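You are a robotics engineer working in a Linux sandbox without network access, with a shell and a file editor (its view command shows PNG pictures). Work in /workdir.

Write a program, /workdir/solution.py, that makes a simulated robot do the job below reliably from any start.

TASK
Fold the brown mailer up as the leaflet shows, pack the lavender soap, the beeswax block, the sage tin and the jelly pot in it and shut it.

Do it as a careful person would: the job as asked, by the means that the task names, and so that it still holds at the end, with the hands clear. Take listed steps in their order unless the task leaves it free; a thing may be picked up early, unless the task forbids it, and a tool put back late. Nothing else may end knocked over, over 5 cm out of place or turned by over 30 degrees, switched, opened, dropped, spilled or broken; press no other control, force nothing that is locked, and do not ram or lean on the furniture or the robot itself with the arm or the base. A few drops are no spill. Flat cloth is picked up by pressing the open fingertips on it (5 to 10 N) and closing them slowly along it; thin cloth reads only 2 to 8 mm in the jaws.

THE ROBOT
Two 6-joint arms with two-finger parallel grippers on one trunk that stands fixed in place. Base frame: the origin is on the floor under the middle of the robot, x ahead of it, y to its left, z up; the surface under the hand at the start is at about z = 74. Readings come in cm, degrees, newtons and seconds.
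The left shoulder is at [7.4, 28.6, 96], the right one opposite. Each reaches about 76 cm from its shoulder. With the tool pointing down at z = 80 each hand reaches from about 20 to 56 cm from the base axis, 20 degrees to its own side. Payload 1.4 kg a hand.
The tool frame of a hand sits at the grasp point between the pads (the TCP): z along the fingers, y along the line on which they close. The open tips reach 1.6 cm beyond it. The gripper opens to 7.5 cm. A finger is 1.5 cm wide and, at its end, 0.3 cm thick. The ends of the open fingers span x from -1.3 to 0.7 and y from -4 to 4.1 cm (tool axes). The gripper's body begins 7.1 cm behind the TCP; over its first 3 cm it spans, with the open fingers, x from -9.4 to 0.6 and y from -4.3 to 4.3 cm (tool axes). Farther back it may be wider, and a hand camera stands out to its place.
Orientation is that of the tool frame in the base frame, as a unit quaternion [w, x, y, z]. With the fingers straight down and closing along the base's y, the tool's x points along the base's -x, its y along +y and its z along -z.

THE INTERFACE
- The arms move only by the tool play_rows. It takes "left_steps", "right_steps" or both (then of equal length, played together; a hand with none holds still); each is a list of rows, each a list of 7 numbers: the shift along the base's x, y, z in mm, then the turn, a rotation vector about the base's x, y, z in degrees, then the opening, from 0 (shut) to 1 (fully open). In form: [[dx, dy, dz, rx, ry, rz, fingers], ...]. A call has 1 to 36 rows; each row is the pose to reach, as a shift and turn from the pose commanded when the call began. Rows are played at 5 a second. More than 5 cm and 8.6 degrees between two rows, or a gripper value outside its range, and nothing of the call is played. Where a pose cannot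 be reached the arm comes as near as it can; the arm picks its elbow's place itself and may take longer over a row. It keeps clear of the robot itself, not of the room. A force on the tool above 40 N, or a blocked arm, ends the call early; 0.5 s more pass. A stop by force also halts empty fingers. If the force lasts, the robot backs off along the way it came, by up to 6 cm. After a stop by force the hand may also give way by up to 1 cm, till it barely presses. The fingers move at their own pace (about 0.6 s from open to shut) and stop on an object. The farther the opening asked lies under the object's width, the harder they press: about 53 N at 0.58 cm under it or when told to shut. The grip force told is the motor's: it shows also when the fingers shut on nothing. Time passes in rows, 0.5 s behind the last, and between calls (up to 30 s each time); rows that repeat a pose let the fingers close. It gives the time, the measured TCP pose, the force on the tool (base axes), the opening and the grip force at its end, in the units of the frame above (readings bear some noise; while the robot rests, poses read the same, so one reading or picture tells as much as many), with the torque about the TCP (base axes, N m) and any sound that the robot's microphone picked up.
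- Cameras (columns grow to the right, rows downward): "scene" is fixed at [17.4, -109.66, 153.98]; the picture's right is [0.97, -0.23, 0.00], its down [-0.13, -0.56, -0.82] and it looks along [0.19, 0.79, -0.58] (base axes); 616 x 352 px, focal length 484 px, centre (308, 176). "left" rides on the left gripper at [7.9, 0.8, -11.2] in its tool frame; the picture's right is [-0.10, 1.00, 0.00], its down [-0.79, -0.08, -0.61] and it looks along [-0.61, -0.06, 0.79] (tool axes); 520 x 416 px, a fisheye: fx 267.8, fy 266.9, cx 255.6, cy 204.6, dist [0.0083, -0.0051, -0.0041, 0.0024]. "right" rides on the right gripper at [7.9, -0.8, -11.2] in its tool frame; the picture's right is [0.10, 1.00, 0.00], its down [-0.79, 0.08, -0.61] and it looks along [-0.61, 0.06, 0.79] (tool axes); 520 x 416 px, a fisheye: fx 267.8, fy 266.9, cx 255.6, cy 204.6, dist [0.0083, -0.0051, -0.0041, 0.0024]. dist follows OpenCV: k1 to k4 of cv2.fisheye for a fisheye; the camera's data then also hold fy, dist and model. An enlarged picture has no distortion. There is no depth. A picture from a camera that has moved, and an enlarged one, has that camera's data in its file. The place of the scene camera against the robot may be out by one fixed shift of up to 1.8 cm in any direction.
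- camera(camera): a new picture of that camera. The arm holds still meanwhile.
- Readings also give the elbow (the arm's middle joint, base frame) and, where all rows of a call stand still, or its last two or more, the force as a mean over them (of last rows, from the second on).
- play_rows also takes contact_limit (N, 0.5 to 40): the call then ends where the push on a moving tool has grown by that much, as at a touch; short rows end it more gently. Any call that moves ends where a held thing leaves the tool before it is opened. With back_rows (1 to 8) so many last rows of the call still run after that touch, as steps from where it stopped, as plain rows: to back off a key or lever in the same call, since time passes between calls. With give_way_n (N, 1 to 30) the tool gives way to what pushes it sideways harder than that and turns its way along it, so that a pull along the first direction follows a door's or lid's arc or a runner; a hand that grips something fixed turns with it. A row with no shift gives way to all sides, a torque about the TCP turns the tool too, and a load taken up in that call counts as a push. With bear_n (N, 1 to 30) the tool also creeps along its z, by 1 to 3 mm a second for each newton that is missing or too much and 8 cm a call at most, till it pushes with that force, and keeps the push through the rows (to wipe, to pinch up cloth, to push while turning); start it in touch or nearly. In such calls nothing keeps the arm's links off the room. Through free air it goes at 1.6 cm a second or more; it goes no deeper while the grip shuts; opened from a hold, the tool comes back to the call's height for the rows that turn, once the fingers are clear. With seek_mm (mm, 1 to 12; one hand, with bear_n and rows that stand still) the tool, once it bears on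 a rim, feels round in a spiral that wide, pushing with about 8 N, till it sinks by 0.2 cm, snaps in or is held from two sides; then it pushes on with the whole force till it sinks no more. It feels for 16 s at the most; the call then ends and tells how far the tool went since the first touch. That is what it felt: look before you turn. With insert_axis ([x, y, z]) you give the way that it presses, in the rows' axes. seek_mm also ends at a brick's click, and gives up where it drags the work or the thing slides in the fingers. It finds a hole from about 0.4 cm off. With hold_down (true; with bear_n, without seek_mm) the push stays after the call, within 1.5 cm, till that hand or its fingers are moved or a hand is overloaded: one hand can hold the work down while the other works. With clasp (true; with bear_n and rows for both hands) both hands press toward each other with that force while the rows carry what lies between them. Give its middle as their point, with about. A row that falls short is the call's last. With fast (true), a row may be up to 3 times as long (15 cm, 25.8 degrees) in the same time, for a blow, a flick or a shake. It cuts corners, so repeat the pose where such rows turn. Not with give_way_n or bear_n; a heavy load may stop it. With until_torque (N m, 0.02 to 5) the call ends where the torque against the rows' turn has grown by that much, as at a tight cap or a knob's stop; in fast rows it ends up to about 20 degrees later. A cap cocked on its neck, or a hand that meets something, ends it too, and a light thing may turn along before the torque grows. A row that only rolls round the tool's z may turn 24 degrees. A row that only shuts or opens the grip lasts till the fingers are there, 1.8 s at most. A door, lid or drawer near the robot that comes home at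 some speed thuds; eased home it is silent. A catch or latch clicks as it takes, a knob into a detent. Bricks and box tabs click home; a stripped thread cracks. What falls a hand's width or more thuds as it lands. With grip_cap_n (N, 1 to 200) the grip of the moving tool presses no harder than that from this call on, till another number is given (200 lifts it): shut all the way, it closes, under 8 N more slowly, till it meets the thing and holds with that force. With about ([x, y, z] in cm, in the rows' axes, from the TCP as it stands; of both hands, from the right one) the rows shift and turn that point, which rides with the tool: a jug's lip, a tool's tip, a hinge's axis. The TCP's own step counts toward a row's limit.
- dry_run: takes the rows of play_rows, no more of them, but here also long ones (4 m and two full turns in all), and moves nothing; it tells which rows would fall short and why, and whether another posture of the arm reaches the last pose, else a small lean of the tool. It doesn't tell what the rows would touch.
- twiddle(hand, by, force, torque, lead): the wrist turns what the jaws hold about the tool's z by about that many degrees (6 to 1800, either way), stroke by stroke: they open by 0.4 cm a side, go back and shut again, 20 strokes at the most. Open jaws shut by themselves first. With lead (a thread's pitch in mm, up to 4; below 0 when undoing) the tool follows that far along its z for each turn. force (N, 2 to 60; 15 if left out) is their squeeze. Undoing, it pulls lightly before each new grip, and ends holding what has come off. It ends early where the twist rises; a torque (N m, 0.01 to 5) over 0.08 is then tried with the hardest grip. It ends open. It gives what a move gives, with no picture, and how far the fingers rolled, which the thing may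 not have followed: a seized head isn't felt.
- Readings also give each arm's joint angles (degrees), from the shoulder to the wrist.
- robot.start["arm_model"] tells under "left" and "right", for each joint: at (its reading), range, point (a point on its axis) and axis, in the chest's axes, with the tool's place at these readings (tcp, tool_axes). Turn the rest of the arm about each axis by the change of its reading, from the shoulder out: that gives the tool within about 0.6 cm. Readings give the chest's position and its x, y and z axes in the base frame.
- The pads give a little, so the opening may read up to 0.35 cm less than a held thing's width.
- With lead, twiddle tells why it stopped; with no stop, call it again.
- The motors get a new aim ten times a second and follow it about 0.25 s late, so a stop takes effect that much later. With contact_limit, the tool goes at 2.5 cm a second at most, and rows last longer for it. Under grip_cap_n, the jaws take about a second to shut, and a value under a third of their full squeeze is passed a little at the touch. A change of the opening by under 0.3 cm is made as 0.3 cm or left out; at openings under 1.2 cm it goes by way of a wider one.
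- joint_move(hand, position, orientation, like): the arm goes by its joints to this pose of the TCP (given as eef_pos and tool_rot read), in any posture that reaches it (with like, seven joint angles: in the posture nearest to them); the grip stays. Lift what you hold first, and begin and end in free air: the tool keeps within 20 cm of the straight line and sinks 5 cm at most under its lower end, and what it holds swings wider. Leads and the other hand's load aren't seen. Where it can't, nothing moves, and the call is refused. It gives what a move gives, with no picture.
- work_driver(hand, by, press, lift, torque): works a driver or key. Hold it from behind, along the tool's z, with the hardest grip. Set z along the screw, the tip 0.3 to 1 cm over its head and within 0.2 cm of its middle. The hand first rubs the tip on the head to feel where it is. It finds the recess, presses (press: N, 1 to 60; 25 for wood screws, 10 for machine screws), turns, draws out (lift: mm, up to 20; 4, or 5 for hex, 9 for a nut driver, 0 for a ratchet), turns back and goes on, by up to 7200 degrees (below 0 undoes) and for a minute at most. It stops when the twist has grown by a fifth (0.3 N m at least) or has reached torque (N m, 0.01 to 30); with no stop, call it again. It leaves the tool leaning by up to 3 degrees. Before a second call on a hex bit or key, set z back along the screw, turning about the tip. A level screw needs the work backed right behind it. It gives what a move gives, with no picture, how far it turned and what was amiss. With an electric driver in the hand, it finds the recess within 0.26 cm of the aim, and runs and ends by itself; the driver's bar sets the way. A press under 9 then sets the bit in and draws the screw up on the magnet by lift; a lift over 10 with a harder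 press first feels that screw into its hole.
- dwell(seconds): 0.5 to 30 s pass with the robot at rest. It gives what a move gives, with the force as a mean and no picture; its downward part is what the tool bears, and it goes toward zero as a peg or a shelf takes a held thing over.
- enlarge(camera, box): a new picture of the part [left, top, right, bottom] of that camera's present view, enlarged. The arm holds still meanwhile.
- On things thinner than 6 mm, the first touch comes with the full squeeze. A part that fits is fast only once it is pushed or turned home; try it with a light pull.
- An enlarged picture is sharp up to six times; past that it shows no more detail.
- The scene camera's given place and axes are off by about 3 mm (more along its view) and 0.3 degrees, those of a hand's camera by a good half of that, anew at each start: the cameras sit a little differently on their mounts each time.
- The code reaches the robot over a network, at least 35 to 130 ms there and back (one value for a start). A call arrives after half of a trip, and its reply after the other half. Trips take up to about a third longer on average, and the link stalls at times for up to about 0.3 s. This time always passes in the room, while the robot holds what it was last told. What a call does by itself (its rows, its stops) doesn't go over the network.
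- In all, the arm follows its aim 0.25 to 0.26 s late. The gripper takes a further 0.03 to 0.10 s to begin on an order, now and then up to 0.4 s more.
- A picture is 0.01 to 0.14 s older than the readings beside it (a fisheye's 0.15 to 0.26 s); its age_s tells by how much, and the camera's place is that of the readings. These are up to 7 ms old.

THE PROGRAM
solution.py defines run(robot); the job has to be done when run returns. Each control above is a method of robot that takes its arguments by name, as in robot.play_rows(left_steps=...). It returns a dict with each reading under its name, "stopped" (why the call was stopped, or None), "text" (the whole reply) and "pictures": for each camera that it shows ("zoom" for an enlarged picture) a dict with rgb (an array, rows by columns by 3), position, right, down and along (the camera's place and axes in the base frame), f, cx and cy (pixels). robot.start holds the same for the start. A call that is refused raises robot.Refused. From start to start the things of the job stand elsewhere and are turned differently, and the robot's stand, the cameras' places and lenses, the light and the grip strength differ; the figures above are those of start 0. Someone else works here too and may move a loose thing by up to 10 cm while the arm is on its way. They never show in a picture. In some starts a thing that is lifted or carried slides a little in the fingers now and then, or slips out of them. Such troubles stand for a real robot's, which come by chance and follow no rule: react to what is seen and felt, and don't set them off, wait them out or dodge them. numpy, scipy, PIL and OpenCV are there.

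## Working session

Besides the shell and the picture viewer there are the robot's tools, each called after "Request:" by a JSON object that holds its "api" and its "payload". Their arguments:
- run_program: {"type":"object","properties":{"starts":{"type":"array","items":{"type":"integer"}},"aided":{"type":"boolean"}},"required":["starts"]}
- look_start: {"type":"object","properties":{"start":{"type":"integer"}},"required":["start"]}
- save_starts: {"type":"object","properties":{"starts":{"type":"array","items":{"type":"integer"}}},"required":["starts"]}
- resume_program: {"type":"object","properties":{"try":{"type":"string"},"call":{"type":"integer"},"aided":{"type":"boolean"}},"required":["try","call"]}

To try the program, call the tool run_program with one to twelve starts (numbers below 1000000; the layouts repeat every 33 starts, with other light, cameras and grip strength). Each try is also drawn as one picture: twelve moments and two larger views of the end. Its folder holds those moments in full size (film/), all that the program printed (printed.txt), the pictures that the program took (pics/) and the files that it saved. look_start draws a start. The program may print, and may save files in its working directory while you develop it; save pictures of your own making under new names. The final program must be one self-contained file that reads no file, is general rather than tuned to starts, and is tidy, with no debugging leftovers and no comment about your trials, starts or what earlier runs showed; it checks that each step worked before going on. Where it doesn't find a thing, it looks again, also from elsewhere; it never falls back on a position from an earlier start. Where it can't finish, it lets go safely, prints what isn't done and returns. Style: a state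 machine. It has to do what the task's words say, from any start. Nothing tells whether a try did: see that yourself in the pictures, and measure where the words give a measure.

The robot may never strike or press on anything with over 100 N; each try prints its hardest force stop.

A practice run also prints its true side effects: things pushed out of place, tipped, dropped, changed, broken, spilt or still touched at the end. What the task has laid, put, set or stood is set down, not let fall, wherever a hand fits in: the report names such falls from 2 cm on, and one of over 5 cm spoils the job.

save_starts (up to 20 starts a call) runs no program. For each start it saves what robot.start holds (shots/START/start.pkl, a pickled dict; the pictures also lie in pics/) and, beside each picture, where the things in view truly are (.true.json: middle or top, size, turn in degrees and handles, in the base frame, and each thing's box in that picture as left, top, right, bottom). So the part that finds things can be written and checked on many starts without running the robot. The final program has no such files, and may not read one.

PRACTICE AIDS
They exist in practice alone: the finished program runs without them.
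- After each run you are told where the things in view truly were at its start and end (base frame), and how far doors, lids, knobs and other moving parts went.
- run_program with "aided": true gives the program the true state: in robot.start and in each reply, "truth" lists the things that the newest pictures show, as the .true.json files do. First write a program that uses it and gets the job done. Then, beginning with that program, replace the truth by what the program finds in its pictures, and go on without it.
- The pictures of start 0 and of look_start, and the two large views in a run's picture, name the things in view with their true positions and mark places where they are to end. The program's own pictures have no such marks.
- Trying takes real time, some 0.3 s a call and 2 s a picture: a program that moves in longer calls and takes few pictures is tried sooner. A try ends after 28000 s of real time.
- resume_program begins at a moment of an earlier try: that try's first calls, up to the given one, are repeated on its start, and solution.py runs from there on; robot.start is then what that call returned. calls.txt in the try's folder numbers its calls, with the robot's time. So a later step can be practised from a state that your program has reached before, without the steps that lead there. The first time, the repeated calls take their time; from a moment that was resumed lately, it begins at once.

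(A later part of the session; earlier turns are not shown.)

View /workdir/dev/m.png

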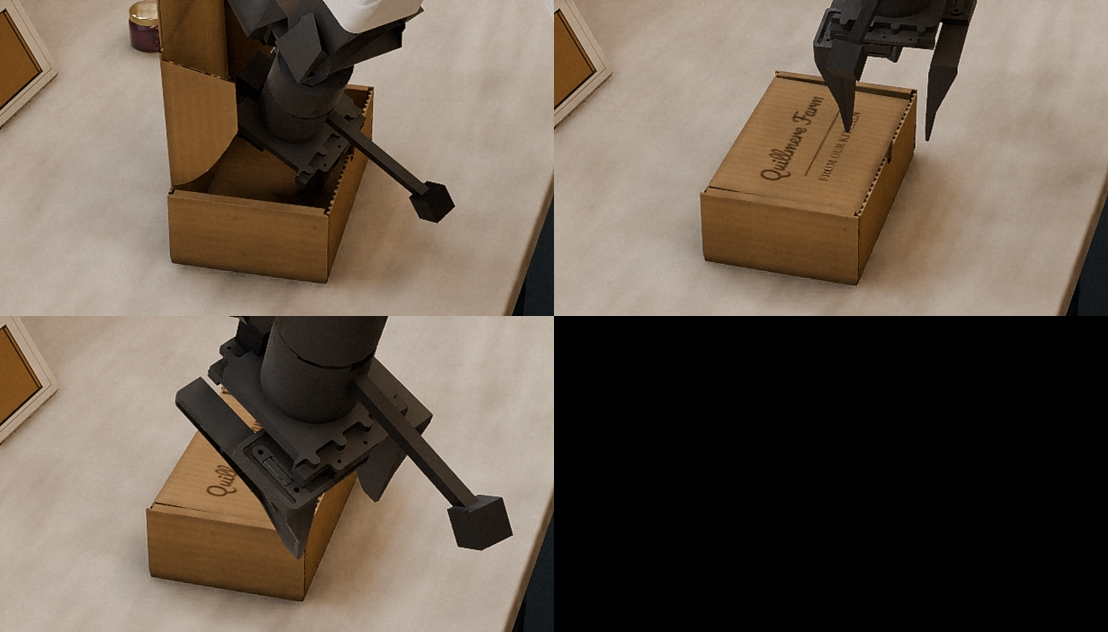

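```bash
cd /workdir; wc -l dev/src/*.py dev/*.py
```

```text
   188 dev/src/a_geom.py
    84 dev/src/b_kin.py
   168 dev/src/c_fit.py
   197 dev/src/d_world.py
   196 dev/src/e_body.py
   294 dev/src/f_plan.py
    45 dev/src/g_things.py
   488 dev/src/h_skills.py
    13 dev/build.py
    64 dev/chk.py
    26 dev/k7.py
    17 dev/kin.py
    44 dev/lib.py
    10 dev/mont.py
    14 dev/o1.py
    18 dev/o2.py
     8 dev/o3.py
    19 dev/off.py
    20 dev/ov.py
    21 dev/p1.py
    10 dev/sl.py
     6 dev/t.py
    14 dev/t2.py
     6 dev/tl.py
    13 dev/tq.py
    12 dev/tq2.py
    10 dev/tr.py
     5 dev/tx.py
     3 dev/txt.py
    25 dev/x_a.py
    68 dev/x_base.py
    13 dev/x_cal.py
   189 dev/x_h.py
    41 dev/x_h2.py
    20 dev/x_j.py
    52 dev/x_t.py
  2421 total
```

```bash
cd /workdir/dev; cat src/a_geom.py src/b_kin.py
```

```text
import re
from functools import partial

import numpy as np
import cv2
from scipy.spatial import cKDTree
from scipy.spatial.distance import cdist
from scipy.spatial.transform import Rotation as Rot

TABLE = 74.0
CARD = 0.28
X, Y, Z = np.eye(3)


# ---------------------------------------------------------------- poses

def unit(v):
    v = np.asarray(v, float)
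    return v / np.linalg.norm(v)


def turn(axis, degrees):
    return cv2.Rodrigues(unit(axis) * np.radians(degrees))[0]


def turns(axis, degrees):
    return Rot.from_rotvec(np.radians(degrees)[:, None] * axis)


def angle_about(axis, a, b):
    """Degrees about a unit axis from the direction a to the direction b."""
    return np.degrees(np.arctan2(np.cross(a, b) @ axis, (a * b).sum(axis=-1) - (a @ axis) * (b @ axis)))


def rotvec(R):
    return Rot.from_matrix(R).as_rotvec()


def pose(R=None, p=(0, 0, 0)):
    T = np.eye(4)
    if R is not None:
        T[:3, :3] = R
    T[:3, 3] = p
    return T


def inverse(T):
    return pose(T[:3, :3].T, -T[:3, :3].T @ T[:3, 3])


def apply(T, points):
    return np.asarray(points, float) @ T[:3, :3].T + T[:3, 3]


def about(point, axis, degrees):
    R = turn(axis, degrees)
    return pose(R, np.asarray(point, float) - R @ point)


def twist(x):
    """Pose from a shift (cm) and a rotation vector (radians)."""
    return pose(cv2.Rodrigues(np.asarray(x[3:6], float))[0], x[:3])


def untwist(T):
    return np.r_[T[:3, 3], rotvec(T[:3, :3])]


def blend(A, B, s):
    R = cv2.Rodrigues(s * rotvec(B[:3, :3] @ A[:3, :3].T))[0] @ A[:3, :3]
    return pose(R, A[:3, 3] + s * (B[:3, 3] - A[:3, 3]))


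def gap(A, B):
    """Distance (cm) and angle (degrees) between two poses."""
    return (np.linalg.norm(A[:3, 3] - B[:3, 3]),
            np.degrees(np.linalg.norm(rotvec(B[:3, :3] @ A[:3, :3].T))))


def flat_pose(x, y, yaw, z=TABLE):
    return pose(turn(Z, yaw), (x, y, z))


def yaw_of(T):
    return np.degrees(np.arctan2(T[1, 0], T[0, 0]))


def heading(degrees):
    return np.array([np.cos(np.radians(degrees)), np.sin(np.radians(degrees)), 0.0])


def shifted(T, shift):
    return pose(p=shift) @ T


def wrap(degrees, period=360.0):
    return (degrees + period / 2) % period - period / 2


# ---------------------------------------------------------------- the mailer
# Mailer frame: origin under the middle of the floor, x towards the lid, y to
# the left. Every panel is given as it lies in the flat blank.

def mirrored(half):
    return half + [(u, -v) for u, v in reversed(half)]


def make_panels():
    """name: (parent, point on the crease, axis of the fold, outline)."""
    panels = {
        'floor': (None, (0, 0), X, mirrored([(-6.15, 9.83), (6.15, 9.83)])),
        'front': ('floor', (-6.15, 0), Y, mirrored([(-11.35, .3), (-11.7, .8), (-12.38, 1.05), (-12.38, 9.5), (-6.15, 9.5)])),
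        'back': ('floor', (6.15, 0), -Y, mirrored([(6.15, 9.5), (12.42, 9.5)])),
        'lid': ('back', (12.42, 0), -Y, mirrored([(12.42, 8.72), (24.38, 8.72)])),
        'tuck': ('lid', (24.38, 0), -Y, mirrored([(24.38, 8.15), (27.7, 8.15), (28.75, 7.85), (29.55, 7.05), (29.85, 6.0)])),
    }
    ear = [(12.2, 9.5), (12.0, 12.75), (10.63, 15.2), (6.9, 15.2), (6.48, 14.75), (6.48, 9.5)]
    wing = [(12.65, 8.72), (12.8, 9.4), (13.2, 10.4), (14.1, 11.55), (15.3, 12.55), (17.7, 14.0), (21.75, 14.0), (23.6, 8.72)]
    inner = [(-5.85, 16.81), (-5.55, 22.87), (-4.4, 22.87), (-4.2, 23.17), (-2.2, 23.17), (-2.0, 22.87),
             (2.0, 22.87), (2.2, 23.17), (4.2, 23.17), (4.4, 22.87), (5.55, 22.87), (5.85, 16.81)]
    for side, s in (('L', 1), ('R', -1)):
        for name, parent, crease, outline in (
                ('outer' + side, 'floor', 9.83, [(-6.25, 9.83), (-6.25, 16.12), (6.25, 16.12), (6.25, 9.83)]),
                ('top' + side, 'outer' + side, 16.12, [(-5.87, 16.12), (-5.87, 16.81), (5.87, 16.81), (5.87, 16.12)]),
                ('inner' + side, 'top' + side, 16.81, inner),
                ('frontear' + side, 'front', 9.5, [(-u, v) for u, v in ear]),
                ('backear' + side, 'back', 9.5, ear),
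                ('wing' + side, 'lid', 8.72, wing)):
            panels[name] = (parent, (0, s * crease), s * X, [(u, s * v) for u, v in outline])
    return {name: (parent, np.array([*crease, CARD / 2]), axis, np.array(outline, float))
            for name, (parent, crease, axis, outline) in panels.items()}


PANELS = make_panels()
NAMES = list(PANELS)


def panel_poses(angles):
    """For each panel, the pose that carries it from the flat blank to its folded place."""
    poses = {}
    for name, (parent, crease, axis, _) in PANELS.items():
        poses[name] = np.eye(4) if parent is None else poses[parent] @ about(crease, axis, angles.get(name, 0.0))
    return poses


def inside_outline(outline, points):
    a, b = outline, np.roll(outline, -1, axis=0)
    u, v = points[:, :1], points[:, 1:2]
    spans = (a[:, 1] > v) != (b[:, 1] > v)
    slope = (b[:, 0] - a[:, 0]) / np.where(b[:, 1] == a[:, 1], 1.0, b[:, 1] - a[:, 1])
    return (spans & (u < a[:, 0] + (v - a[:, 1]) * slope)).sum(axis=1) % 2 == 1


# ---------------------------------------------------------------- cameras

class View:
    """One picture with its lens and its place as the robot reads it."""

    def __init__(self, picture):
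        self.rgb = np.asarray(picture['rgb'])
        self.height, self.width = self.rgb.shape[:2]
        self.f = np.array([picture['f'], picture.get('fy', picture['f'])], float)
        self.centre = np.array([picture['cx'], picture['cy']], float)
        self.dist = np.array(picture['dist'], float) if picture.get('model') == 'fisheye' else None
        axes = np.array([picture['right'], picture['down'], picture['along']], float).T
        self.read_pose = pose(Rot.from_matrix(axes).as_matrix(), picture['position'])

    def bent(self, theta):
        k, t = self.dist, theta * theta
        return theta * (1 + t * (k[0] + t * (k[1] + t * (k[2] + t * k[3]))))

    def project(self, P):
        """Pixels of points given in the camera's frame."""
        if self.dist is None:
            return self.centre + self.f * P[..., :2] / np.maximum(P[..., 2:], 1e-3)
        r = np.maximum(np.hypot(P[..., 0], P[..., 1]), 1e-9)
        return self.centre + self.f * P[..., :2] * (self.bent(np.arctan2(r, P[..., 2])) / r)[..., None]

    def rays(self, pixels):
        q = (np.asarray(pixels, float) - self.centre) / self.f
        if self.dist is None:
            d = np.concatenate([q, np.ones(q.shape[:-1] + (1,))], axis=-1)
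            return d / np.linalg.norm(d, axis=-1, keepdims=True)
        r = np.maximum(np.hypot(q[..., 0], q[..., 1]), 1e-9)
        theta = r.copy()
        for _ in range(5):
            theta += r - self.bent(theta)
        return np.concatenate([q * (np.sin(theta) / r)[..., None], np.cos(theta)[..., None]], axis=-1)


# ---------------------------------------------------------------- arms

class Chain:
    """Kinematics of one arm, from the model that the robot tells."""

    def __init__(self, model, chest):
        used = [i for i, a in enumerate(model['axis']) if np.linalg.norm(a) > 0.5]
        self.used = used
        self.at = np.array(model['at'], float)[used]
        self.range = np.array(model['range'], float)[used]
        self.points = apply(chest, np.array(model['point'], float)[used])
        self.axes = np.array([unit(model['axis'][i]) for i in used]) @ chest[:3, :3].T
        self.tool = chest @ pose(Rot.from_matrix(np.array(model['tool_axes']).T).as_matrix(), model['tcp'])

    def forward(self, q):
        """Tool pose, and a point and the direction of each joint's axis."""
        T, points, axes = np.eye(4), [], []
        for point, axis, angle in zip(self.points, self.axes, q - self.at):
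            points.append(apply(T, point))
            axes.append(T[:3, :3] @ axis)
            T = T @ about(point, axis, angle)
        return T @ self.tool, np.array(points), np.array(axes)

    def forward_many(self, Q):
        """The same for many postures at once."""
        R, p, points, axes = np.tile(np.eye(3), (len(Q), 1, 1)), np.zeros((len(Q), 3)), [], []
        for point, axis, angles in zip(self.points, self.axes, np.radians(Q - self.at).T):
            points.append(R @ point + p)
            axes.append(R @ axis)
            R = R @ Rot.from_rotvec(angles[:, None] * axis).as_matrix()
            p = points[-1] - R @ point
        return R @ self.tool[:3, :3], R @ self.tool[:3, 3] + p, np.stack(points, 1), np.stack(axes, 1)

    def jacobian(self, q):
        T, points, axes = self.forward(q)
        return T, np.vstack([np.cross(axes, T[:3, 3] - points).T, axes.T])

    def room(self, Q):
        """How far (degrees) the joints stay from their ends."""
        return np.minimum(Q - self.range[:, 0], self.range[:, 1] - Q).min(axis=-1)

    def postures(self, poses):
        """Joint angles for many tool poses at once, in closed form, and which of the poses are near enough."""
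        foot, shoulder, elbow, wrist = self.points[:4]
        swing, pitch, _, _, nod, roll = self.axes
        centre = self.points[5] + roll * ((self.points[4] - self.points[5]) @ roll)
        motion = Rot.from_matrix(poses[:, :3, :3] @ self.tool[:3, :3].T)
        goal = poses[:, :3, 3] + motion.apply(centre - self.tool[:3, 3])
        swung = angle_about(swing, centre - foot, goal - foot)
        goal, motion = foot + turns(swing, -swung).apply(goal - foot), turns(swing, -swung) * motion
        pitched = angle_about(pitch, roll, motion.apply(roll))
        reach = goal - turns(pitch, pitched).apply(centre - wrist) - shoulder
        motion = turns(pitch, -pitched) * motion
        upper, fore = elbow - shoulder, wrist - elbow
        cosine = ((reach ** 2).sum(axis=1) - upper @ upper - fore @ fore) / (2 * np.linalg.norm(upper) * np.linalg.norm(fore))
        bend = angle_about(pitch, upper, fore)
        bent = np.sign(bend) * np.degrees(np.arccos(np.clip(cosine, -1, 1))) - bend
        raised = angle_about(pitch, upper + turns(pitch, bent).apply(fore), reach)
        nodded = angle_about(nod, roll, motion.apply(roll))
        rolled = angle_about(roll, nod, (turns(nod, -nodded) * motion).apply(nod))
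        Q = self.at + np.c_[swung, np.c_[raised, bent, pitched - raised - bent] * np.sign(self.axes[1:4] @ pitch), nodded, rolled]
        middle = self.range.mean(axis=1)
        return middle + wrap(Q - middle), np.abs(cosine) < 0.998

    def solve(self, goal, q=None):
        """Joint angles for a tool pose, and how far (degrees) they stay from their ends; below 0 if out of reach."""
        q = self.postures(goal[None])[0][0] if q is None else np.array(q, float)
        for _ in range(40):
            T, J = self.jacobian(q)
            miss = np.r_[goal[:3, 3] - T[:3, 3], 20 * rotvec(goal[:3, :3] @ T[:3, :3].T)]
            if np.linalg.norm(miss) < 0.02:
                return q, self.room(q)
            J[3:] *= 20
            step = np.degrees(np.linalg.solve(J.T @ J + 2.0 * np.eye(6), J.T @ miss))
            q = q + step * min(1.0, 25 / np.abs(step).max())
            q[5] = wrap(q[5])
        return q, -90.0


def make_chains(start):
    chest = pose(np.array(start['chest axes'], float).T, start['chest position'])
    return {side: Chain(start['arm_model'][side], chest) for side in ('left', 'right')}
```

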